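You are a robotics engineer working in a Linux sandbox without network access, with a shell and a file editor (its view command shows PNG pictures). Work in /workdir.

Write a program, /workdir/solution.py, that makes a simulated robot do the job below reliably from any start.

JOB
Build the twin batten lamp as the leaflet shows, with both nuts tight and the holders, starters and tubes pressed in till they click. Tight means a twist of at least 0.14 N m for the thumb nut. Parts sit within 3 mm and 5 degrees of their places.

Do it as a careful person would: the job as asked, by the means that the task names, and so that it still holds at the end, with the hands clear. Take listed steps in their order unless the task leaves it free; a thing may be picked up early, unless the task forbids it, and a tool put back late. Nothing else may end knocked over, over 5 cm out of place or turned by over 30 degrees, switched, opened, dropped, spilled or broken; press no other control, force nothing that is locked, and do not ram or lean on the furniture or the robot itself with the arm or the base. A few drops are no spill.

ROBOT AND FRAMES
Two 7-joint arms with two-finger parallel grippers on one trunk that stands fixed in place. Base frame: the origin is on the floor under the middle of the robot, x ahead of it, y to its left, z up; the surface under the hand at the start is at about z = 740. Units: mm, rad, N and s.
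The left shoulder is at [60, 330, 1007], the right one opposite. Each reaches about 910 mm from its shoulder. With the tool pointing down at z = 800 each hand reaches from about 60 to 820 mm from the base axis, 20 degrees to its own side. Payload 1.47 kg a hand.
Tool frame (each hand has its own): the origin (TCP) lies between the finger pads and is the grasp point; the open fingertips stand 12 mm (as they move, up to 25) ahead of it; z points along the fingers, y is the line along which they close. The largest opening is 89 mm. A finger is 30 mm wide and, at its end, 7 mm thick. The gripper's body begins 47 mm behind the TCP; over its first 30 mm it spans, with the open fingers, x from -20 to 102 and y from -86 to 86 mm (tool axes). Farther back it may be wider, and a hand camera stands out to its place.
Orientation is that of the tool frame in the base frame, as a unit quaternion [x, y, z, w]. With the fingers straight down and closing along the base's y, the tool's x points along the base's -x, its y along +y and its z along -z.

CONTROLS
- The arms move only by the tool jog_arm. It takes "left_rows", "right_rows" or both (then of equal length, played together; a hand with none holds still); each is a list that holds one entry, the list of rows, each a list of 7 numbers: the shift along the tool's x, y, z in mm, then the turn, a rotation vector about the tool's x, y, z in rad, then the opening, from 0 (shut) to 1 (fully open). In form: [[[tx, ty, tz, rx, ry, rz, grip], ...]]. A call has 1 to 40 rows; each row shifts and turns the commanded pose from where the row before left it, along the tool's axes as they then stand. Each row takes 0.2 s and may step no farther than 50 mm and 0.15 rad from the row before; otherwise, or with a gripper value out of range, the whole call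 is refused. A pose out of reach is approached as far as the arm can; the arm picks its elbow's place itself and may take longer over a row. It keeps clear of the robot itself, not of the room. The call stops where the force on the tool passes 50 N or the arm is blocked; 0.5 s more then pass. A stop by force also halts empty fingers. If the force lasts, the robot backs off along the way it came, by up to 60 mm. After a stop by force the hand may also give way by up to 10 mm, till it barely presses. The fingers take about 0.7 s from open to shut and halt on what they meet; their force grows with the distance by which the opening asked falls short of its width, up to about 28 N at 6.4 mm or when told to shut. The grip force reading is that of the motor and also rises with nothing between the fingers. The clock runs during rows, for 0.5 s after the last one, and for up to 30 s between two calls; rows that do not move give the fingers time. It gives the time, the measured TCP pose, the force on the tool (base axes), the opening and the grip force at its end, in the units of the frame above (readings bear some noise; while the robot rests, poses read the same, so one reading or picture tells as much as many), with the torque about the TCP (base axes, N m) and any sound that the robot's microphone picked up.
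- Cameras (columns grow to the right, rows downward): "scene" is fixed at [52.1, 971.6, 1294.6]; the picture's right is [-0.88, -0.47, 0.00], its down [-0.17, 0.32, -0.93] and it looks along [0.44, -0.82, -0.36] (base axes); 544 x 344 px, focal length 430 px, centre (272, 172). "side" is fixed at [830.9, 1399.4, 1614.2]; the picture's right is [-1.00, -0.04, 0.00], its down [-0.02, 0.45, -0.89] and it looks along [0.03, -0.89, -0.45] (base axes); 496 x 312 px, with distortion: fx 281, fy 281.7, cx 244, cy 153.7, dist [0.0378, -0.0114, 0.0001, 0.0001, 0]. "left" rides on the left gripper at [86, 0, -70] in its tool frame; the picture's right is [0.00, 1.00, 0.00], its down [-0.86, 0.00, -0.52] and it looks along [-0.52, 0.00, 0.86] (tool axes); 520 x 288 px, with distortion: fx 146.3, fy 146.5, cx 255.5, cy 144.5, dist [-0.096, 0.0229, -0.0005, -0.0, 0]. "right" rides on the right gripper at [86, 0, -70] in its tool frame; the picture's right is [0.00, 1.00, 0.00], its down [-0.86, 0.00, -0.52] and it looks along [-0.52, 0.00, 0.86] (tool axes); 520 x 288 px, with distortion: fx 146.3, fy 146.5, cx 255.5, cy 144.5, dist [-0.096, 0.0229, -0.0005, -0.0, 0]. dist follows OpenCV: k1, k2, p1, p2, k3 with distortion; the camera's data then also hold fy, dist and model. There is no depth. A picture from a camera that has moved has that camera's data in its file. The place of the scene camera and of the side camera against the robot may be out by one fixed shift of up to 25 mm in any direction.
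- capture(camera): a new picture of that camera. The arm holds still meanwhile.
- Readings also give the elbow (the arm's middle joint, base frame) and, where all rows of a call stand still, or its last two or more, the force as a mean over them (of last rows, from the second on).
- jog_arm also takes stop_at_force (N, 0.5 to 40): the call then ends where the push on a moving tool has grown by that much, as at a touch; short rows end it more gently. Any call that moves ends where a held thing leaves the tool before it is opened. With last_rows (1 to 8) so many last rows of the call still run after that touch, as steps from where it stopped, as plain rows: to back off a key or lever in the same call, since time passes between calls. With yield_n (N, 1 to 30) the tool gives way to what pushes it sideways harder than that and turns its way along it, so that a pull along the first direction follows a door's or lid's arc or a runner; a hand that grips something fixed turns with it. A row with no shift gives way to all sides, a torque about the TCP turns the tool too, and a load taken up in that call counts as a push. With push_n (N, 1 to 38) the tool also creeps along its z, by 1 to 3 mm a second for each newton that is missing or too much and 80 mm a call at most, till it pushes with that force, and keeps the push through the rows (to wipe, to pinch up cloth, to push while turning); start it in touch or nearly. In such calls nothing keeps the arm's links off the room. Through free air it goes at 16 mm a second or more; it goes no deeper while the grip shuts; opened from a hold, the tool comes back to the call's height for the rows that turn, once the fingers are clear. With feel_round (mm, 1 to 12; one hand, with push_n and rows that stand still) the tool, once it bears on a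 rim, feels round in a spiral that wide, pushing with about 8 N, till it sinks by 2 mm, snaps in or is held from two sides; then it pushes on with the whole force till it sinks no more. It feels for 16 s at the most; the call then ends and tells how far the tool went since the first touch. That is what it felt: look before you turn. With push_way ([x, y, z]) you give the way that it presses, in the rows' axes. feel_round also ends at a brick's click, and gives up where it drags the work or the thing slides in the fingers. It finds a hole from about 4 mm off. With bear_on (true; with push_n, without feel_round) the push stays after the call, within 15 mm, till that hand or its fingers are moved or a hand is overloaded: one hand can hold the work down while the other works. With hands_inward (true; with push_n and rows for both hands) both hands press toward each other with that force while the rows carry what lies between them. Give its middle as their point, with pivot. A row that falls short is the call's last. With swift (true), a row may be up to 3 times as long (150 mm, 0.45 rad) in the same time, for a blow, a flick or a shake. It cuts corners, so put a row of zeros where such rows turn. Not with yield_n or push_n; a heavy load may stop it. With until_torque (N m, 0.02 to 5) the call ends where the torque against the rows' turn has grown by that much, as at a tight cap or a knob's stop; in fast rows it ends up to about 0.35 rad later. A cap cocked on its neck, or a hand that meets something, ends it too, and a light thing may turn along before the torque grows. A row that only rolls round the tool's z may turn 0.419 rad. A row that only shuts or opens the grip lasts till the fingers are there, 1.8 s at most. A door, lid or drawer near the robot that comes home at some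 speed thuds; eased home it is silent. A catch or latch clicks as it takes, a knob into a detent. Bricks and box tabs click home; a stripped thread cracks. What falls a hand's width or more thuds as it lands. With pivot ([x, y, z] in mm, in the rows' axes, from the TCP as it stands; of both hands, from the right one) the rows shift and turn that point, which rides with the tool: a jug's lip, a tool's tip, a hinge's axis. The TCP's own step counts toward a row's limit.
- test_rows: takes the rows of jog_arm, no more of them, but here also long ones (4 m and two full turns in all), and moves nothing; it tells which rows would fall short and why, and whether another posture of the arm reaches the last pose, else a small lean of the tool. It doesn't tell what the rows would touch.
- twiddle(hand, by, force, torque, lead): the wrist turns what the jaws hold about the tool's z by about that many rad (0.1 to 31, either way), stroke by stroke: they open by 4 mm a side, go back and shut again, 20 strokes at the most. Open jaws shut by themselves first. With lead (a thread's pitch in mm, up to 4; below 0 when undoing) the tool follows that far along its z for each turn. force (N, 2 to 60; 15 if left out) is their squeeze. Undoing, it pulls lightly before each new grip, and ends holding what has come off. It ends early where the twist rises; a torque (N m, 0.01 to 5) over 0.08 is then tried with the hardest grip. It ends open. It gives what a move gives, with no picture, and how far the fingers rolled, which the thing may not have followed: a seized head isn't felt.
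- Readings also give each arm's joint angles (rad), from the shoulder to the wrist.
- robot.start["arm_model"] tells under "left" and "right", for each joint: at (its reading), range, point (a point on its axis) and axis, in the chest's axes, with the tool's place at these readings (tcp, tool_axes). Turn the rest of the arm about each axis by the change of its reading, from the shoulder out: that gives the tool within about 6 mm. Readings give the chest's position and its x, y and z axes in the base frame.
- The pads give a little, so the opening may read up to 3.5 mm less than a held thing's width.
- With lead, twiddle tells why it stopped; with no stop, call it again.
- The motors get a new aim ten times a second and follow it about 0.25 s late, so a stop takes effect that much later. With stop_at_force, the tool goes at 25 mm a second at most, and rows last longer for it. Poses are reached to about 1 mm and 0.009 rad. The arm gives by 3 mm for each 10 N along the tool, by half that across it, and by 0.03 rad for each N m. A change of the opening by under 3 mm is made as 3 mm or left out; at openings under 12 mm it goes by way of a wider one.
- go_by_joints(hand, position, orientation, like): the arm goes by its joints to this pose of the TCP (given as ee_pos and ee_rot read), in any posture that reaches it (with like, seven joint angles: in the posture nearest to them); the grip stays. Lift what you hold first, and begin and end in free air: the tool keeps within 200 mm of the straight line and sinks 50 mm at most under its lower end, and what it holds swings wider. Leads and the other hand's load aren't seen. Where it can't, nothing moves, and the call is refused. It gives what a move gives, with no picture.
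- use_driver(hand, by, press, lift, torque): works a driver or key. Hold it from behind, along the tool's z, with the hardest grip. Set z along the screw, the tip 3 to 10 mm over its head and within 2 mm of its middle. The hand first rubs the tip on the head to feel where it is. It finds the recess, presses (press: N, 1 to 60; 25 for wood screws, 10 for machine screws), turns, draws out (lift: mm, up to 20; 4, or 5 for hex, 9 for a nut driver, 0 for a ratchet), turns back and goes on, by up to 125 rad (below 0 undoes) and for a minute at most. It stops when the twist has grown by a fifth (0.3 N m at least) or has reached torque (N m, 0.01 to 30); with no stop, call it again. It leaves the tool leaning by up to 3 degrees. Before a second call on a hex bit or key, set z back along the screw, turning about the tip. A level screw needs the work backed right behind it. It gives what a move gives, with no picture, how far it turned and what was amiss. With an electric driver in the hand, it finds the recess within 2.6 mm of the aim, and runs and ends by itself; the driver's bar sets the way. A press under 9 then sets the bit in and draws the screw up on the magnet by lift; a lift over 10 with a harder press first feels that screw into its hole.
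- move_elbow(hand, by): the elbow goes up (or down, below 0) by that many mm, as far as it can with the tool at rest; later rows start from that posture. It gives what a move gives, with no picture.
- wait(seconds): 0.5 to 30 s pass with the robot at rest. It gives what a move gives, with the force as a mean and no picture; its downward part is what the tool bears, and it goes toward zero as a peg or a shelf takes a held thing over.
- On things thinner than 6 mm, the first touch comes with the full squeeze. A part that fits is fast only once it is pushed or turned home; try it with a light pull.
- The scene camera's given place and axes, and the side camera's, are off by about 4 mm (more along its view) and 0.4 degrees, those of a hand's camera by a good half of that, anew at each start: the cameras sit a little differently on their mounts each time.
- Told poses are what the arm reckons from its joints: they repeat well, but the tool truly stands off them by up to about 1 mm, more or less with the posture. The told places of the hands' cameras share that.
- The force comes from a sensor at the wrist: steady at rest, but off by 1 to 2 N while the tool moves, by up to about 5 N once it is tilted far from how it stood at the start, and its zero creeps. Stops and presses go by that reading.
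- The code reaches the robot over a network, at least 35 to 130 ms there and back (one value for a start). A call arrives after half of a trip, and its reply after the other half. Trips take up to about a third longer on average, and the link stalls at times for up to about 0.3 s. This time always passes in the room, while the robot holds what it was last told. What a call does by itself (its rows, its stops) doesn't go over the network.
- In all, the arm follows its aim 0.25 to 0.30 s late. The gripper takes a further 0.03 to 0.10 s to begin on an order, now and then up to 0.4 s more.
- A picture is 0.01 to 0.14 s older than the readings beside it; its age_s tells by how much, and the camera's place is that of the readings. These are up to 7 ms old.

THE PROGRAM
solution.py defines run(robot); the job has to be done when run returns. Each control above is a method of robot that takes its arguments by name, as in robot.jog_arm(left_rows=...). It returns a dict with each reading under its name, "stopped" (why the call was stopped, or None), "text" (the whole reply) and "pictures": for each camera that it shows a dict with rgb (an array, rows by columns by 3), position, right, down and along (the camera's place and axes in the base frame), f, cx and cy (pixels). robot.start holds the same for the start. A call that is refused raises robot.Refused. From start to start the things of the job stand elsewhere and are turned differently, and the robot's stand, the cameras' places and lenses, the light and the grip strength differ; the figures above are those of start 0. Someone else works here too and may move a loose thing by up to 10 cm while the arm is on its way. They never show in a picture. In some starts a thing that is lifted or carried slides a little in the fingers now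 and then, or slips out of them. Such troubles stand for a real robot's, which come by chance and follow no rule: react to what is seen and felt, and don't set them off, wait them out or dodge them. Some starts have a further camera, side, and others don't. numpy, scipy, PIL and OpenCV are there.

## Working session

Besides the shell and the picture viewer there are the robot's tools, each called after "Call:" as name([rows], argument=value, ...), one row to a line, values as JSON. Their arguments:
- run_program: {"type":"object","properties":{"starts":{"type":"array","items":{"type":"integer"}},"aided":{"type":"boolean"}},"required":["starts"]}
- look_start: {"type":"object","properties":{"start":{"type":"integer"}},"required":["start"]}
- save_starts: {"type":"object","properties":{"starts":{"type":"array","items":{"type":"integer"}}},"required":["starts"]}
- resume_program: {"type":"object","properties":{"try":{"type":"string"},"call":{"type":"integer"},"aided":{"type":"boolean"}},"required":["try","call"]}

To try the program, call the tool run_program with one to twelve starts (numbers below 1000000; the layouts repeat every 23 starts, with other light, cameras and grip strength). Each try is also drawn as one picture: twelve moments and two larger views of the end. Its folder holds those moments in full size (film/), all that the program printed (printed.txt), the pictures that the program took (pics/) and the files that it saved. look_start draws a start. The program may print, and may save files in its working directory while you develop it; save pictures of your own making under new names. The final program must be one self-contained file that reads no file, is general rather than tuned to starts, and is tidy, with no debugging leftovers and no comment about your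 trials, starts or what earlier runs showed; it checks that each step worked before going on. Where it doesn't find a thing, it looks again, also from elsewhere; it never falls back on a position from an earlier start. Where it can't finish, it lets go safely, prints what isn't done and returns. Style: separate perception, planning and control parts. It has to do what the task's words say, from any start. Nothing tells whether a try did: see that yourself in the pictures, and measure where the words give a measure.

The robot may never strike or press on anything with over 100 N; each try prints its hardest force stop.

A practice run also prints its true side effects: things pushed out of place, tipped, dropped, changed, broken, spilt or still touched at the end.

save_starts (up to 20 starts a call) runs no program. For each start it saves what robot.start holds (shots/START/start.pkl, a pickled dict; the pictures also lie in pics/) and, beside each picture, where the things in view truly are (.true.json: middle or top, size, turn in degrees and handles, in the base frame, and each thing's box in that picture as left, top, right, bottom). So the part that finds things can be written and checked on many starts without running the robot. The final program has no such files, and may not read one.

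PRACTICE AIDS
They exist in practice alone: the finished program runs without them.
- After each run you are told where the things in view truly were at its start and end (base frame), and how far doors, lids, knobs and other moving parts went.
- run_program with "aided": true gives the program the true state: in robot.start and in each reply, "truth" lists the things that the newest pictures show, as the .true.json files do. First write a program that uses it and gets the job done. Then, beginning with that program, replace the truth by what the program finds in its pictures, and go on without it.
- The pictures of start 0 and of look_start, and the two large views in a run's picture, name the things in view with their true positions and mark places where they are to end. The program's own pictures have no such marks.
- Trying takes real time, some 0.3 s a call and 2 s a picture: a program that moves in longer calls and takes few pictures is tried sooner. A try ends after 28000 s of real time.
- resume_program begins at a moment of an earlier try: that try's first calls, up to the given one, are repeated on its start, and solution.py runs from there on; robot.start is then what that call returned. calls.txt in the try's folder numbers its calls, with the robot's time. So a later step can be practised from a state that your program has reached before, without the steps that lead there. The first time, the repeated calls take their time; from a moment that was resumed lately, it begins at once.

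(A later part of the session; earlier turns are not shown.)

```bash
cd /workdir; cat src/a_geometry.py src/b_shapes.py src/c_kit.py
```

```text
import itertools
from dataclasses import dataclass, field, replace

import cv2
import numpy as np
from scipy import ndimage
from scipy.spatial import ConvexHull
from scipy.spatial.transform import Rotation

# ======================================================================================
# Geometry (mm and rad; a pose is a 4 x 4 matrix)
# ======================================================================================

X, Y, Z = np.eye(3)
HANDS = ("left", "right")
SIDE = {"left": 1.0, "right": -1.0}
OTHER = {"left": "right", "right": "left"}
rad = np.radians


def unit(v):
    v = np.asarray(v, float)
    return v / np.maximum(np.linalg.norm(v, axis=-1, keepdims=True), 1e-12)


def dot(a, b):
    return np.sum(a * b, axis=-1)


def turn(axis, angle):
    """Rotation matrix about a unit axis; an array of angles gives a stack of matrices."""
    k = np.array([[0, -axis[2], axis[1]], [axis[2], 0, -axis[0]], [-axis[1], axis[0], 0]])
    angle = np.asarray(angle, float)[..., None, None]
    return np.eye(3) + np.sin(angle) * k + (1 - np.cos(angle)) * (k @ k)


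def angle_about(axis, a, b):
    """The angle that turns a to b about an axis."""
    return np.arctan2(dot(np.cross(a, b), axis), dot(a, b) - dot(a, axis) * dot(b, axis))


def angle_between(a, b):
    return np.arccos(np.clip(dot(unit(a), unit(b)), -1, 1))


def axes_from(z, y):
    """Axes with the given z, and with y as near to the given one as it can be."""
    z = unit(z)
    y = unit(y - z * dot(z, y)[..., None])
    return np.stack([np.cross(y, z), y, z], axis=-1)


def pose(position=(0, 0, 0), axes=None):
    out = np.eye(4)
    out[:3, 3] = position
    if axes is not None:
        out[:3, :3] = axes
    return out


def inverse(t):
    return pose(-t[:3, :3].T @ t[:3, 3], t[:3, :3].T)


def apply(t, points):
    return np.asarray(points, float) @ t[:3, :3].T + t[:3, 3]


def shifted(t, by):
    return pose(t[:3, 3] + by, t[:3, :3])


def twist(six):
    """The pose given by a shift and a rotation vector."""
    return pose(six[:3], Rotation.from_rotvec(six[3:]).as_matrix())


def untwist(t):
    return np.r_[t[:3, 3], Rotation.from_matrix(t[:3, :3]).as_rotvec()]


def gap_between(a, b):
    """Distance and angle between two poses."""
    six = untwist(inverse(a) @ b)
    return np.linalg.norm(six[:3]), np.linalg.norm(six[3:])


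def pointing_down(yaw, lean=0.0):
    """Tool axes with the camera toward the heading yaw; lean > 0 lowers the camera."""
    return turn(Z, yaw) @ turn(Y, lean) @ np.diag([1.0, -1.0, -1.0])


class Solid:
    """A convex body; tone names the colour channel in which it stands out."""

    def __init__(self, corners, tone="pale"):
        self.corners, self.tone = np.asarray(corners, float), tone
        self.hull = ConvexHull(self.corners)
        self.planes = np.unique(self.hull.equations.round(6), axis=0)

    def edge_points(self, spacing):
        """Points along the edges, each with its tangent and the normals of both faces."""
        hull, out = self.hull, []
        for i, neighbours in enumerate(hull.neighbors):
            for k, j in enumerate(neighbours):
                first, second = hull.equations[[i, j], :3]
                if j > i and first @ second < 0.9999:
                    a, b = self.corners[np.delete(hull.simplices[i], k)]
                    count = max(1, round(np.linalg.norm(b - a) / spacing))
                    out += [(a + (b - a) * (n + 0.5) / count, unit(b - a), first, second)
                            for n in range(count)]
        return np.array(out)

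    def entry(self, eye, points):
        """Where the rays from the eye enter it (1 is at the points); inf if they miss."""
        rate = (points - eye) @ self.planes[:, :3].T + 1e-12
        at = -(self.planes[:, :3] @ eye + self.planes[:, 3]) / rate
        enter = np.where(rate < 0, at, 0).max(axis=1)
        leave = np.where(rate > 0, at, np.inf).min(axis=1)
        return np.where(enter < leave, enter, np.inf)


class Mark:
    """A convex patch or hole in a level face, darker or lighter than that face."""

    def __init__(self, corners, dark=True, tone="pale"):
        self.corners, self.dark, self.tone = np.asarray(corners, float), dark, tone

    def edge_points(self, spacing):
        out = []
        for a, b in zip(self.corners, np.roll(self.corners, -1, axis=0)):
            count = max(1, round(np.linalg.norm(b - a) / spacing))
            out += [(a + (b - a) * (n + 0.5) / count, unit(b - a), Z, Z) for n in range(count)]
        return np.array(out)


class Shape:
    """What a thing looks like: convex bodies and the marks on them.

    A faceted thing shows the outline of its lit faces, since its sides sink into the shade.
    """

    def __init__(self, solids, marks=(), spacing=1.5, faceted=False):
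        self.solids, self.marks, self.faceted = list(solids), list(marks), faceted
        self.corners = np.vstack([s.corners for s in self.solids])
        self.bulk = [s for s in self.solids if s.hull.volume > 500]    # all but the pins
        self.core = np.vstack([(s.corners + s.corners.mean(axis=0)) / 2 for s in self.bulk])
        self.edges = [s.edge_points(spacing) for s in self.solids]
        self.rims = [m.edge_points(1.5) for m in self.marks]

    def outline(self, eye, light):
        """The edges seen from the eye: points, the way to their darker side, and tones."""
        out = []
        for solid, edges in zip(self.solids, self.edges):
            point, tangent, normals = edges[:, 0], edges[:, 1], edges[:, 2:]
            shows = dot(normals, (eye - point)[:, None]) > 0
            if self.faceted and solid.tone == "pale" and light is not None:
                shows &= normals @ light > 0.45
            rim = shows[:, 0] != shows[:, 1]
            beyond = normals[rim, shows[rim, 0].astype(int)]
            shown = normals[rim, shows[rim, 1].astype(int)]
            point, away = point[rim], unit(np.cross(tangent, eye - point))[rim]
            away *= np.sign(dot(away, beyond - shown * dot(beyond, shown)[:, None]))[:, None]
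            behind = first_entry([s for s in self.solids if s is not solid], eye, point + 0.7 * away)
            free = np.isinf(behind) if solid in self.bulk else behind > 1    # pins show against the body
            out.append((point[free], away[free], np.full(free.sum(), solid.tone)))
        for mark, edges in zip(self.marks, self.rims):
            point, away = edges[:, 0], unit(np.cross(edges[:, 1], eye - edges[:, 0]))
            inward = np.sign(dot(away, mark.corners.mean(axis=0) - point))
            away *= (inward if mark.dark else -inward)[:, None]
            free = (first_entry(self.solids, eye, point + 0.2 * Z) > 1) & (unit(eye - point)[:, 2] > 0.3)
            free &= mark.tone != "pale" or light is None or light[2] > 0.45
            out.append((point[free], away[free], np.full(free.sum(), mark.tone)))
        return [np.concatenate(column) for column in zip(*out)]


class Box:
    """An obstacle: the box between two corners that are given in the frame of a pose."""

    def __init__(self, place, low, high):
        self.half = np.subtract(high, low) / 2
        self.back = inverse(place @ pose(np.add(low, high) / 2))

    def distance(self, points):
        """Signed distance of each point from the box."""
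        excess = np.abs(apply(self.back, points)) - self.half
        return np.linalg.norm(np.maximum(excess, 0), axis=-1) + np.minimum(excess.max(axis=-1), 0)


def first_entry(solids, eye, points):
    return np.min([np.full(len(points), np.inf)] + [s.entry(eye, points) for s in solids], axis=0)


def rectangle(half_x, half_y, z, x=0.0, y=0.0):
    return np.array([(x + i * half_x, y + j * half_y, z)
                     for i, j in ((1, 1), (-1, 1), (-1, -1), (1, -1))])


def circle(radius, z, x=0.0, y=0.0):
    count = int(np.clip(4 * radius, 12, 36))
    angle = np.arange(count) * 2 * np.pi / count
    return np.c_[x + radius * np.cos(angle), y + radius * np.sin(angle), np.full(count, z)]


def block(half_x, half_y, low, high, tone="pale", x=0.0, y=0.0):
    return Solid(np.vstack([rectangle(half_x, half_y, z, x, y) for z in (low, high)]), tone)


def turned(profile, tone="pale", x=0.0, y=0.0):
    """A body of revolution about z from (radius, height) pairs."""
    return Solid(np.vstack([circle(radius, z, x, y) for radius, z in profile]), tone)


# ======================================================================================
# The kit and the hand. A part's frame has its z along the way in which it is fitted.
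# The tray's frame lies in the middle of its top, with y along it and x toward the tubes.
# ======================================================================================

SLOT_X, SLOT_Y, SOCKET_Y, STUD_Y = 46.0, 153.0, 112.0, 54.0
STUD_TOP, FLANGE_TOP = 12.0, 3.0
BOARD_TOP, TABLE_TOP = -14.0, -28.0
LEAFLET = pose((225, 0, TABLE_TOP), turn(Y, rad(33)))
OPEN = 88.7


def holder_shape():
    tenon = Solid(np.vstack([rectangle(7, 4, 0), rectangle(7, 4, -7), rectangle(5.6, 2.6, -9)]))
    side = ((3.8, 23), (3.8, 34), (6.4, 38), (12, 38), (12, 23))
    prongs = [Solid([(s * x, y, z) for y in (-7, 7) for x, z in side]) for s in (1, -1)]
    tops = [Mark(rectangle(2.8, 7, 38, x=s * 9.2), dark=False) for s in (1, -1)]
    contact = Mark(rectangle(3.7, 4.2, 24), dark=False, tone="brass")
    return Shape([block(12, 7, 0, 23.5), tenon] + prongs, tops + [contact], faceted=True)


def starter_shape():
    pins = [turned([(1.4, 0), (1.4, -6), (0.6, -8)], x=s * 6.35) for s in (1, -1)]
    top, line = Mark(circle(10, 34), dark=False), Mark(rectangle(8, 1.3, 34), tone="green")
    return Shape([turned([(10.5, 0), (10.5, 33), (9.5, 34)], "green")] + pins, [top, line])


def nut_shape():
    bore = Mark(circle(2.7, 38), tone="brass")
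    return Shape([turned([(5.8, 0), (5.8, 26)], "brass"), turned([(10.8, 26), (10.8, 38)], "brass")], [bore])


def driver_shape():
    holes = [Mark(circle(3.2, FLANGE_TOP, y=s * STUD_Y)) for s in (1, -1)]
    label = Mark(rectangle(15, 31, 26), dark=False)
    case = Solid(np.vstack([rectangle(17.7, 34, z) for z in (1, 25)] + [rectangle(16.7, 33, 26)]), "blue")
    return Shape([block(18, 64, 0, FLANGE_TOP), case], holes + [label], spacing=2.5, faceted=True)


def tube_shape():
    pieces = [turned([(8, -133), (8, 133)])]
    for s in (1, -1):
        pieces += [turned([(7.5, s * 133), (7.5, s * 145)]), turned([(3, s * 145), (3, s * 157)], "brass")]
    return Shape([Solid(p.corners[:, [0, 2, 1]], p.tone) for p in pieces], spacing=3)


def tray_shape():
    slots = [Mark(rectangle(7.4, 4.4, 0, i * SLOT_X, j * SLOT_Y)) for i in (1, -1) for j in (1, -1)]
    sockets = [Mark(circle(13.5, 0, y=j * SOCKET_Y)) for j in (1, -1)]
    return Shape([block(64, 172, BOARD_TOP, 0)], slots + sockets, spacing=5, faceted=True)


def tip_ahead(opening):
    """How far the fingertips stand ahead of the TCP; the fingers swing on 55 mm links."""
    return np.sqrt(55.0 ** 2 - ((opening - 18) / 2) ** 2) - 30.0


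def hand_solids(opening):
    """The parts of the hand that its own camera sees, with a little to spare."""
    half, tip = opening / 2, tip_ahead(opening)
    out = [block(24, 60, -120, -40)]
    for s in (1, -1):
        out += [block(17, 4.5, tip - 42, tip + 1.5, y=s * (half + 3.2)),
                block(11, 5, tip - 45, tip - 4, y=s * (half + 10)),
                Solid(np.vstack([rectangle(18, 9, tip - 37, y=s * (half + 11)),
                                 rectangle(18, 17, tip - 60, y=s * (half + 19)),
                                 rectangle(18, 20, -90, y=s * 30)]))]
    return out


def hand_balls(opening):
    """Centres and radii of balls that cover the hand behind its fingers, with a margin."""
    half, tip = opening / 2, tip_ahead(opening)
    balls = [(0, 0, -140, 50), (90, 0, -86, 30), (58, 0, -113, 20)]
    for s in (1, -1):
        balls += [(0, s * (half + 19), tip - 55, 18), (0, s * (half / 2 + 28), -62, 22),
                  (0, s * 22, -74, 34), (0, s * 18, -108, 45), (-38, s * 8, -104, 30)]
    balls = np.array(balls)
    return balls[:, :3], balls[:, 3]


def finger_points(opening):
    """Points on the surface of both fingers, which thicken from the tip backward."""
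    half, tip, points = opening / 2, tip_ahead(opening), []
    for back in (0, 4, 8, 12, 17, 23, 30, 38):
        thick = np.interp(back, (0, 11, 58), (7, 14, 32))
        ring = [(x, thick) for x in np.linspace(-9, 9, 5)] + [(x, y) for x in (-15, 15) for y in (0, 7)]
        ring += [(x, y) for x in np.linspace(-12, 12, 7) for y in (0, 3.5) if back == 0]
        points += [(x, s * (half + y), tip - back) for x, y in ring for s in (1, -1)]
    return np.array(points)


def patch(xs, ys, zs):
    """A grid of points that fills the given ranges."""
    lines = [np.linspace(a, b, int((b - a) / 2.5) + 1) for a, b in (xs, ys, zs)]
    return np.array(list(itertools.product(*lines)))


@dataclass(eq=False)
class Pinch:
    """A way to hold a part: the closing line, the width and the spots that the pads can meet."""
    axis: np.ndarray
    width: float
    spots: np.ndarray
    share: float    # of the spots that have to lie between the pads
    cost: float = 0.0


def end_pinch(side, skew):
    """Holds a holder from end to end, by its tenon and one prong, where its sides are barred."""
    axis = turn(Y, side * skew) @ Z
    ends = np.array([(-5.6, 0, -9), (12, 0, 38)] if skew else [(1, 0, -9), (8, 0, 38)]) * (side, 1, 1)
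    width = (ends[1] - ends[0]) @ axis
    spots = np.vstack([end + patch((-2.5, 2.5), (-1.5, 1.5), (0, 0)) for end in ends])
    return Pinch(axis, width, spots, 1.0, 1.2 + 2 * skew)


@dataclass(eq=False)
class Kind:
    """A kind of part. It can rest with any of ups upward; the first is best for fitting it."""
    name: str
    shape: Shape
    colour: str
    seats: list
    ups: list
    pinches: list
    spin: np.ndarray = None    # the axis of a round part

    @property
    def middle(self):
        return (self.shape.corners.min(axis=0) + self.shape.corners.max(axis=0)) / 2

    @property
    def length(self):
        return np.ptp(self.shape.corners, axis=0).max()

    def sides(self, up, spins=(0, 90, 180, 270)):
        """The ways that can point up when it lies; those of a round part count from the given up."""
        if self.spin is None:
            return turn(Z, rad(spins)) @ self.ups[0]
        return turn(self.spin, angle_about(self.spin, self.ups[0], up) + rad(spins)) @ self.ups[0]

    def level_frame(self, up):
        """A frame in its middle with z up and y along its length."""
        return pose(self.middle, axes_from(up, Z if abs(up[2]) < 0.9 else Y))

    def resting(self, up, yaw, spot):
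        """Its pose on a level surface, with its middle over the spot."""
        axes = turn(Z, yaw) @ self.level_frame(up)[:3, :3].T
        lowest = ((self.shape.corners - self.middle) @ axes[2]).min()
        return pose(spot - lowest * Z - axes @ self.middle, axes)


@dataclass(eq=False)
class Part:
    kind: Kind
    pose: np.ndarray
    seat: tuple = None
    fast: bool = False       # it has clicked home, or is tight
    checked: bool = False    # and has been seen in its seat after that

    @property
    def middle(self):
        return apply(self.pose, self.kind.middle)

    @property
    def cover(self):
        return self.kind.shape.solids, self.pose

    def boxes(self):
        return [Box(self.pose, s.corners.min(axis=0), s.corners.max(axis=0)) for s in self.kind.shape.solids]


TRAY = tray_shape()
DRIVER = Kind("lamp driver", driver_shape(), "blue", [(0, 0, 0)], [Z],
              [Pinch(X, 36, patch((0, 0), (-14, 14), (8, 24)), 0.45)])
NUT = Kind("thumb nut", nut_shape(), "brass", [(0, s * STUD_Y, FLANGE_TOP) for s in (-1, 1)],
           [unit((0, 1, 0.18)), -Z, Z], [Pinch(X, 22, patch((0, 0), (-2.5, 2.5), (26, 37)), 0.8)], Z)
HOLDER = Kind("tube holder", holder_shape(), "cream",
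              [(i * SLOT_X, j * SLOT_Y, 0) for j in (1, -1) for i in (1, -1)], [Y, X, -Z],
              [Pinch(X, 24, patch((0, 0), (-6, 6), (8, 36)), 0.28),
               Pinch(Y, 14, patch((-10, 10), (0, 0), (8, 36)), 0.28)]
              + [end_pinch(side, rad(skew)) for side in (1, -1) for skew in (0, 7, 14, 21, 28)])
STARTER = Kind("starter", starter_shape(), "green", [(0, s * SOCKET_Y, 0) for s in (1, -1)],
               [Y, -Z], [Pinch(X, 21, patch((0, 0), (-2.5, 2.5), (12, 32)), 0.5)], Z)
TUBE = Kind("light tube", tube_shape(), "white", [(s * SLOT_X, 0, 27) for s in (1, -1)],
            [Z], [Pinch(X, 16, patch((0, 0), (y - 12, y + 12), (-2.5, 2.5)), 0.7, abs(abs(y) - 50) / 25)
                  for y in (-83, -50, 0, 50, 83)], Y)


@dataclass(eq=False)
class Scene:
    """What is known of the bench: the tray, the kit board round it, and the parts."""
    tray: np.ndarray
    board: np.ndarray    # the pose that the tray has in the middle of its cradle
    loose: list = field(default_factory=list)
    fitted: list = field(default_factory=list)
    failed: list = field(default_factory=list)    # tool poses of the grasps that came to nothing

    def free_seats(self, kind):
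        return [seat for seat in kind.seats if not any(p.kind is kind and p.seat == seat for p in self.fitted)]

    def things(self, without=None):
        """Boxes round the racks, tube stands, cradle, tray, studs, leaflet and parts."""
        on_board = [((-62, -386, -60), (-30, -214, -2)), ((10, -325, -60), (46, -235, -2)),
                    ((-72, -12, -60), (72, 12, -4)), ((-12, -180, -60), (12, 180, -4))]
        on_board += [((107, y - 6, -60), (191, y + 6, 2)) for y in (-90, 90)]
        on_board += [((x - 15, y - 15, -60), (x + 15, y + 15, -4)) for x in (-57, 57) for y in (-165, 165)]
        on_tray = [((-64, -172, -60), (64, 172, 0))]
        on_tray += [((-3, y - 3, 0), (3, y + 3, STUD_TOP)) for y in (-STUD_Y, STUD_Y)]
        return ([Box(self.board, *b) for b in on_board] + [Box(self.tray, *b) for b in on_tray]
                + [Box(self.board @ LEAFLET, (0, -280, 0), (150, 280, 325))]
                + [box for part in self.loose + self.fitted if part is not without for box in part.boxes()])

    def boxes(self, without=None):
        """Everything that is in the way: the table, the board and the things on them."""
        return [Box(self.board, (-2000, -2000, -500), (2000, 2000, TABLE_TOP)),
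                Box(self.board, (-110, -430, -60), (220, 430, BOARD_TOP))] + self.things(without)

    def ground(self, points):
        """The height of the table, board or tray under each point."""
        x, y, _ = np.moveaxis(apply(inverse(self.board), points), -1, 0)
        level = np.where((-110 < x) & (x < 220) & (np.abs(y) < 430), BOARD_TOP, TABLE_TOP)
        return self.board[2, 3] + np.where((np.abs(x) < 64) & (np.abs(y) < 172), 0, level)

    def over_tray(self, point):
        return np.all(np.abs(apply(inverse(self.tray), point)[:2]) < (72, 180))

    def on_bench(self, point):
        """Whether a point is over the table, before the leaflet, and not too near the robot's trunk."""
        x, y, _ = apply(inverse(self.board), point)
        return -350 < x < 300 and abs(y) < 630 and np.linalg.norm(point[:2]) > 270

    def covers(self, without=None, on_tray=False):
        """The known things that can hide a part or be taken for one."""
        covers = [part.cover for part in self.loose + self.fitted if part is not without]
        covers += [] if on_tray else [([block(66, 174, BOARD_TOP, 0)], self.tray)]
        return covers + [([block(5, 260, -10, 340)], self.board @ LEAFLET)]

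    def move_to(self, tray):
        """Takes the tray, with the board under it and all that is fitted to it, to a new pose."""
        for part in self.fitted:
            part.pose = tray @ inverse(self.tray) @ part.pose
        self.tray = self.board = tray
```

```bash
cd /workdir; cat src/d1_vision.py
```

```text
# ======================================================================================
# Perception: pictures, and fitting known shapes to their edges
# ======================================================================================

EDGE_BLOOM = 0.15   # px by which blur pushes an edge toward its darker side
CONTRASTS = np.float32([[0.2, 0.2, 0.2], [0.7, 0.7, -1.4]]).T    # from red, green and blue to lightness and warmth


def ramp(value, at_zero, at_one):
    return np.clip((value - at_zero) / (at_one - at_zero), 0, 1)


class Camera:
    """A hand camera: its place on the tool, its lens data and its colour cast."""

    def __init__(self, picture, tool):
        told = pose(picture["position"], axes_from(picture["along"], np.array(picture["down"])))
        self.mount = inverse(tool) @ told
        self.focal = np.array([picture["f"], picture.get("fy", picture["f"])])
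        self.centre = np.array([picture["cx"], picture["cy"]]) - 0.5
        self.distortion = np.array(picture.get("dist", np.zeros(5)), float)
        self.white = np.ones(3)

    def pixels(self, points):
        """Picture places of points that are given in the camera's frame."""
        x, y = (points[:, :2] / np.maximum(points[:, 2:], 1.0)).T
        k1, k2, p1, p2, k3 = self.distortion
        r2 = np.minimum(x * x + y * y, 6.0)
        gain = 1 + r2 * (k1 + r2 * (k2 + r2 * k3)) + np.clip(2 * (p1 * y + p2 * x), -0.05, 0.05)
        return np.c_[x * gain + p2 * r2, y * gain + p1 * r2] * self.focal + self.centre


class View:
    """One picture of a hand camera, with the tool's pose at that moment."""

    def __init__(self, rgb, camera, tool, opening):
        self.rgb, self.camera, self.tool, self.opening = np.float32(rgb), camera, tool, opening
        self.hand = hand_solids(opening)
        r, g, b = self.rgb.transpose(2, 0, 1)
        self.tones = {"pale": np.minimum(r, b), "green": g - (r + b) / 2,
                      "brass": (r + g) / 2 - b, "blue": b - (r + g) / 2}

    @property
    def eye(self):
        return self.tool @ self.camera.mount

    def pixels(self, points):
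        return self.camera.pixels(apply(inverse(self.eye), points))

    def likeness(self, colour, on_tray=False):
        """How much each pixel looks like a part of that colour, from 0 to 1.

        On the white tray a pale part is told by less: its blue case, its tint or its shading.
        """
        r, g, b = np.log(self.rgb / self.camera.white + 4).transpose(2, 0, 1)
        if colour == "green":
            return ramp(g - b, 0.17, 0.3) * ramp(g - r, 0.15, 0.35)
        if colour == "brass":
            return ramp(2 * g - r - b, 0.17, 0.3) * ramp(r - b, 0.25, 0.45)
        pale = ramp(r - b, 0.32, 0.2) * ramp(r - b, -0.18, -0.09) * ramp(g - r, 0.16, 0.06) * ramp(g, 3.9, 4.3)
        if not on_tray:
            return np.maximum(pale, ramp(b - g, -0.02, 0.08) * ramp(b, 3.7, 4.2)) if colour == "blue" else pale
        if colour == "blue":
            return ndimage.binary_fill_holes(ndimage.binary_dilation(b - np.maximum(r, g) > 0.15))
        if colour == "cream":
            return ramp(r - b, 0.04, 0.09) * ramp(r - b, 0.4, 0.3) * ramp(g - r, 0.16, 0.06)
        return pale * ramp(g - ndimage.grey_opening(ndimage.gaussian_filter(g, 0.7), 17), 0.02, 0.08)

    def shows(self, points, covers=()):
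        """Which points are in the picture, and hidden by neither the hand nor the covers."""
        pixels = self.pixels(points)
        seen = ((pixels > 2) & (pixels < np.array(self.rgb.shape[1::-1]) - 3)).all(axis=1)
        for solids, place in [(self.hand, self.tool), *covers]:
            back = inverse(place)
            seen[seen] = first_entry(solids, apply(back, self.eye[:3, 3]), apply(back, points[seen])) > 1
        return seen


def sample(image, pixels):
    pixels = np.float32(pixels)
    return cv2.remap(image, pixels[..., 0], pixels[..., 1], cv2.INTER_CUBIC,
                     borderMode=cv2.BORDER_REPLICATE)


def find_edges(view, shape, place, reach, covers=(), any_contrast=False):
    """Matches the shape's outline with picture edges up to reach px away.

    A part stands out by its tone; against a ground of its own colour, any contrast has to do.
    Gives the model points, their matches, the outline's normals and the matches' weights.
    """
    points, away, tones = shape.outline(apply(inverse(place), view.eye[:3, 3]), None if any_contrast else place[2, :3])
    seen = np.all([view.shows(apply(place, points + d * away), covers) for d in (-1, 1)], axis=0)
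    points, away, tones = points[seen], away[seen], tones[seen]
    pixels = view.pixels(apply(place, points))
    sight = unit(points - apply(inverse(place), view.eye[:3, 3]))
    along = view.pixels(apply(place, points + 0.1 * np.cross(away, sight))) - pixels
    normals = unit(np.c_[along[:, 1], -along[:, 0]])
    normals *= np.sign(dot(normals, view.pixels(apply(place, points + 0.1 * away)) - pixels))[:, None]
    steps = np.arange(-reach - 1, reach + 1.01, 0.25)
    slope = np.zeros((len(points), len(steps)))
    for tone in set(tones):
        line = pixels[tones == tone, None] + normals[tones == tone, None] * steps[:, None]
        profiles = sample(view.rgb @ CONTRASTS if any_contrast else view.tones[tone], line)
        fall = -4 * ndimage.gaussian_filter1d(profiles, 2.4, axis=1, order=1, mode="nearest")
        slope[tones == tone] = np.linalg.norm(fall, axis=-1) if any_contrast else fall
    inner = slope[:, 1:-1]
    peaks = inner * ((inner >= slope[:, 2:]) & (inner > slope[:, :-2]))
    rows, best = np.arange(len(points)), np.argmax(peaks * np.exp(-0.5 * (steps[1:-1] / reach) ** 2), axis=1)
    before, at, after = (slope[rows, best + k] for k in range(3))
    offset = steps[best + 1] + 0.125 * np.clip((before - after) / (before - 2 * at + after - 1e-9), -2, 2)
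    offset -= EDGE_BLOOM * (tones == "pale") * (not any_contrast)
    return points, pixels + normals * offset[:, None], normals, np.clip((peaks[rows, best] - 2) / 8, 0, 1)


def solve(misfit, weights, x, spread, reach):
    """One robust Gauss-Newton step; x is drawn toward zero according to its spread."""
    residual = misfit(x)
    slopes = np.array([(misfit(x + 1e-4 * e) - residual) / 1e-4 for e in np.eye(len(x))]).T
    prior, step = np.diag(1 / np.square(spread)), np.zeros(len(x))
    for scale in (0.8, 0.6, 0.45, 0.35, 0.3):
        w = weights / (1 + ((residual + slopes @ step) / (scale * reach)) ** 2) ** 2
        step = -np.linalg.solve(slopes.T @ (w[:, None] * slopes) + prior, slopes.T @ (w * residual) + prior @ x)
    return x + step


def fit(shape, views, guess, spread, reaches=(6, 4, 3, 2, 2), covers=(), any_contrast=False, about=pose()):
    """Refines a pose; spread tells how far it may be out, in a frame (about) that rides on it.

    Gives the pose and the share of its outline that the pictures bear out.
    """
    x = np.zeros(6)

    def place(x):
        return guess @ about @ twist(x) @ inverse(about)

    def misfit(x):
        at = place(x)
        return np.concatenate([dot(view.pixels(apply(at, points)) - found, normals)
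                               for view, (points, found, normals, _) in zip(views, matches)])

    for reach in reaches:
        matches = [find_edges(view, shape, place(x), reach, covers, any_contrast) for view in views]
        weights = np.concatenate([match[3] for match in matches])
        x = solve(misfit, weights, x, spread, reach)
    return place(x), np.sum(weights * np.exp(-(misfit(x) / 0.9) ** 2)) / max(len(weights), 20)


def calibrate(camera, views, tray):
    """Sets a camera's mount, lens and cast from several views of the tray; gives the tray's pose."""
    mount, focal, centre = camera.mount, camera.focal, camera.centre
    spread = [20, 20, 20, 1e-5, 1e-5, 0.2] + [2, 2, 2, 0.004, 0.004, 0.004] + [0.002, 0.4, 0.4]
    x = np.zeros(len(spread))

    def place(x):
        camera.mount = mount @ twist(x[6:12])
        camera.focal, camera.centre = focal * (1 + x[12]), centre + x[13:]
        return tray @ twist(x[:6])

    def misfit(x):
        at = place(x)
        return np.concatenate([dot(view.pixels(apply(at, points)) - found, normals)
                               for view, (points, found, normals, _) in zip(views, matches)])

    for reach in (6, 4, 2, 2):
        matches = [find_edges(view, TRAY, place(x), reach) for view in views]
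        x = solve(misfit, np.concatenate([match[3] for match in matches]), x, spread, reach)
    top = apply(place(x), patch((-50, 50), (-140, 140), (0, 0))[::7])
    white = np.median(np.vstack([sample(v.rgb, v.pixels(top)[None])[0, v.shows(top)] for v in views]), axis=0)
    camera.white = white / white.mean()
    return place(x)
```

```bash
cd /workdir; cat src/d2_find.py
```

```text
# ======================================================================================
# Perception: finding the tray and the parts
# ======================================================================================


def level_grid(centre, half, cell):
    """A square grid of points at the centre's height; rows go along x, columns along y."""
    line = np.arange(-half, half + 1, cell)
    return centre + line[:, None, None] * X + line[None, :, None] * Y


def laid_flat(view, image, grid):
    """The image as it falls on a grid of points; zero where the camera does not see them."""
    pixels = np.float32(view.pixels(grid.reshape(-1, 3)).reshape(*grid.shape[:2], 2))
    return cv2.remap(np.float32(image), pixels[..., 0], pixels[..., 1], cv2.INTER_LINEAR)


def find_tray(view, height):
    """The tray's pose and the share of its outline that is borne out: white, edged by the mat."""
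    cell, grid = 4, level_grid(np.r_[view.eye[:2, 3], height], 560, 4)
    r, g, b = view.rgb.transpose(2, 0, 1) + 8
    white = (b > 0.8 * r) & (r > 0.82 * g) & (g > 0.55 * np.percentile(g, 95))
    white, mat = laid_flat(view, white, grid), laid_flat(view, (r < 0.85 * g) & ~white, grid)
    guesses = []
    for yaw in rad(np.arange(-88, 92, 4)):
        x, y, _ = np.abs(level_grid(np.zeros(3), 220, cell) @ turn(Z, yaw)).transpose(2, 0, 1)
        inside, ring = (x < 64) & (y < 172), (x < 100) & (y < 208) & ((x > 72) | (y > 180))
        score = sum(cv2.filter2D(image, -1, np.float32(mask / mask.sum()), borderType=cv2.BORDER_CONSTANT)
                    for image, mask in ((white, inside), (mat, ring)))
        guesses.append((score.max(), pose(grid[np.unravel_index(score.argmax(), score.shape)], turn(Z, yaw))))
    guesses.sort(key=lambda guess: -guess[0])
    fits = [fit(TRAY, [view], guess, (30, 30, 20, 1e-5, 1e-5, 0.2), (8, 6, 4, 3, 2)) for _, guess in guesses[:3]]
    return max(fits, key=lambda result: result[1])


def follow_tray(views, scene):
    """The tray's present pose, from views of which the first is from right above it."""
    covers, found = [part.cover for part in scene.fitted], find_tray(views[0], scene.tray[2, 3])[0]
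    fits = [fit(TRAY, views, guess, (10, 10, 1e-3, 1e-5, 1e-5, 0.1), covers=covers)
            for guess in (scene.tray, shifted(found, (scene.tray - found)[2, 3] * Z))]
    return max(fits, key=lambda result: result[1])


def colour_map(kind, views, grid, covers, on_tray):
    """For each grid point, from -1 to 1, whether the views show the kind's colour there."""
    total, weights = np.zeros((2, *grid.shape[:2]), np.float32)
    coarse = grid[::2, ::2]
    for view in views:
        sight = (coarse - view.eye[:3, 3]).reshape(-1, 3)
        weight = ramp(-unit(sight)[:, 2], 0.45, 1.0) ** 4
        weight[weight > 0] *= view.shows(view.eye[:3, 3] + 2 * sight[weight > 0], covers)
        weight = cv2.resize(np.float32(weight.reshape(coarse.shape[:2])), grid.shape[1::-1])
        total += weight * (2 * laid_flat(view, view.likeness(kind.colour, on_tray), grid) - 1)
        weights += weight
    return (total - 0.001) / (weights + 0.003)


def stencil(kind, place, cell):
    """Weights that are positive under a part and negative round it."""
    half = int((kind.length / 2 + 12) / cell)
    inside = np.zeros((2 * half + 1, 2 * half + 1), np.uint8)
    for solid in kind.shape.bulk:
        corners = np.int32(16 * (apply(place, solid.corners)[:, 1::-1] / cell + half))
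        cv2.fillConvexPoly(inside, cv2.convexHull(corners), 1, shift=4)
    ring = (ndimage.distance_transform_edt(inside == 0) <= 5 / cell) & (inside == 0)
    return np.float32(0.55 * inside / inside.sum() - 0.45 * ring / ring.sum())


def guess_poses(kind, views, scene, centre, half, cell, covers, on_tray):
    """Resting poses that the colours round the centre suggest, with their scores, best first."""
    grid = level_grid(centre, half, cell)
    grid[..., 2] = ndimage.uniform_filter(scene.ground(grid), int(30 / cell))
    colours = colour_map(kind, views, grid + 12 * Z, covers, on_tray)
    guesses = []
    for up, yaw in itertools.product(kind.ups, rad(np.arange(0, 180, 3) if kind is TUBE else np.arange(0, 360, 15))):
        score = cv2.filter2D(colours, -1, stencil(kind, kind.resting(up, yaw, np.zeros(3)), cell))
        peaks = (score >= cv2.dilate(score, np.ones((9, 9)))) & (score > 0.2)
        for at in sorted(zip(*np.nonzero(peaks)), key=lambda at: -score[at])[:10]:
            guesses.append((score[at], kind.resting(up, yaw, grid[at])))
    return sorted(guesses, key=lambda guess: -guess[0])


def distinct(kind, guesses, distance, angle):
    """Drops each guess that lies that near to a better one."""
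    kept = []
    for score, place in guesses:
        middle = apply(place, kind.middle)
        if not any(np.linalg.norm(middle - apply(other, kind.middle)) < distance
                   and gap_between(place, other)[1] <= angle for _, other in kept):
            kept.append((score, place))
    return kept


def spot_parts(kind, views, scene, on_tray):
    """Parts of this kind that the views suggest, on the tray or else round it; the likeliest first."""
    guesses = guess_poses(kind, views, scene, scene.board[:3, 3], 360 if on_tray else 630, 3,
                          scene.covers(on_tray=on_tray), on_tray)
    parts = [Part(kind, place) for _, place in distinct(kind, guesses, 22, np.pi)]
    return [part for part in parts if (scene.over_tray if on_tray else scene.on_bench)(part.middle)]


def colour_share(colour, views, points, on_tray):
    """The share of the points that show in that colour."""
    shares = np.concatenate([sample(np.float32(view.likeness(colour, on_tray)), view.pixels(points)[None])
                             [0, view.shows(points)] for view in views])
    return shares.sum() / max(len(shares), 1)


def plausible(kind, views, place, boxes, on_tray):
    """Whether a part in that pose shows in its colour and does not lie within other things."""
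    points = apply(place, kind.shape.core)
    sunk = np.min([box.distance(points) for box in boxes], axis=0) < -1
    return sunk.mean() < 0.2 and colour_share(kind.colour, views, points, on_tray) > 0.5


def spun(kind, place):
    """The poses that a part's outline hardly tells apart: only its pins show how a starter is spun."""
    spins = np.arange(6) * np.pi / 6 if kind is STARTER else [0.0]
    return [place @ pose(axes=turn(Z, spin)) for spin in spins]


def settled(kind, views, place, scene, **manner):
    """Makes a part rest on the level surface on which it is seen to lie nearly."""
    up, ground = place[2, :3], scene.ground(apply(place, kind.shape.corners))
    side = max([*kind.sides(up), *kind.ups], key=lambda side: side @ up)
    if np.ptp(ground) > 0 or angle_between(side, up) * kind.length > 6.5:
        return place
    place = place @ pose(kind.middle) @ twist(np.r_[0, 0, 0, np.cross(side, up)]) @ pose(-kind.middle)
    place, _ = fit(kind.shape, views, place, (3, 3, 3, 1e-4, 0.2 if kind is STARTER else 1e-4, 0.1), (3, 2, 2),
                   about=kind.level_frame(side), **manner)
    gap = np.min(apply(place, kind.shape.corners)[:, 2] - ground)
    sight = apply(place, kind.middle) - np.mean([view.eye[:3, 3] for view in views], axis=0)
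    return shifted(place, -0.8 * gap * sight / sight[2]) if abs(gap) < 4.5 else place


def locate(part, views, scene, on_tray, within=30):
    """The pose in which the views show a part near its last known place, and how well they bear it out."""
    kind, covers, boxes = part.kind, scene.covers(part, on_tray), scene.boxes(part)
    manner = {"covers": covers, "any_contrast": on_tray and kind not in (NUT, STARTER)}

    def refined(guess):
        about = pose(kind.middle)
        place, _ = fit(kind.shape, views, guess, (6, 6, 6, 0.1, 0.1, 0.1), (6, 4, 3), about=about, **manner)
        return fit(kind.shape, views, place, (4, 4, 4, 0.2, 0.2, 0.2), (3, 3, 2, 2), about=about, **manner)

    guesses = guess_poses(kind, views, scene, part.middle, within + kind.length / 2 + 10, 1.5, covers, on_tray)
    guesses = [g for g in guesses if np.linalg.norm((apply(g[1], kind.middle) - part.middle)[:2]) < within]
    fits = [refined(guess) for _, guess in distinct(kind, guesses[:150], 6, 0.5)[:12]]
    fits = [(place, score) for place, score in fits if plausible(kind, views, place, boxes, on_tray)]
    if not fits:
        return None, 0.0
    place, score = max(fits, key=lambda result: result[1])
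    if kind is STARTER:
        reverse = place @ pose((0, 0, 34), turn(Y, np.pi))
        place, score = max(map(refined, spun(kind, place) + spun(kind, reverse)), key=lambda result: result[1])
    return settled(kind, views, place, scene, **manner), score


def gauge(kind, view, hold):
    """The tool's pose in the frame of the part that it holds over the tray, and how well that is seen."""
    guess = view.tool @ inverse(hold)
    pads = pose(apply(hold, 18 * Z), axes_from(guess[2, :3], hold[:3, 1]))
    spread = (2, 0.5, 0.6, 0.012, 0.025, 1.0 if kind is STARTER else 0.04)
    spins = np.arange(-6, 6) * np.pi / 12 if kind is STARTER else [0]
    fits = []
    for slide, tilt, spin in itertools.product((0, -5, 5), (0, -0.1, 0.1, -0.22, 0.22), spins):
        moved = pads @ pose(slide * X, turn(Y, tilt)) @ inverse(pads) @ pose(axes=turn(Z, spin))
        place, score = fit(kind.shape, [view], guess @ moved, spread, (3, 3, 2, 2), any_contrast=True,
                           about=pose(axes=turn(Z, -spin)) @ pads)
        fits.append((score - 0.01 * abs(slide) - 0.4 * abs(tilt), place))
    score, place = max(fits, key=lambda result: result[0])
    return inverse(place) @ view.tool, score


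def glimpse(part, view, scene):
    """A loose part's pose as the hand sees it on coming at it, and how well the view bears that out."""
    level = pose(part.kind.middle, part.pose[:3, :3].T)
    for any_contrast in (False, True):
        place, score = fit(part.kind.shape, [view], part.pose, (1.5, 1.5, 0.2, 0.01, 0.01, 0.03), (4, 3, 2),
                           scene.covers(part), any_contrast, level)
        if score > 0.45:
            break
    return place, score


def seated_score(part, views, covers):
    """How well the views bear out that a part stands in its seat."""
    return fit(part.kind.shape, views, part.pose, (1.5, 1.5, 3, 0.02, 0.02, 0.02), (4, 3, 2, 2), covers, True)[1]
```

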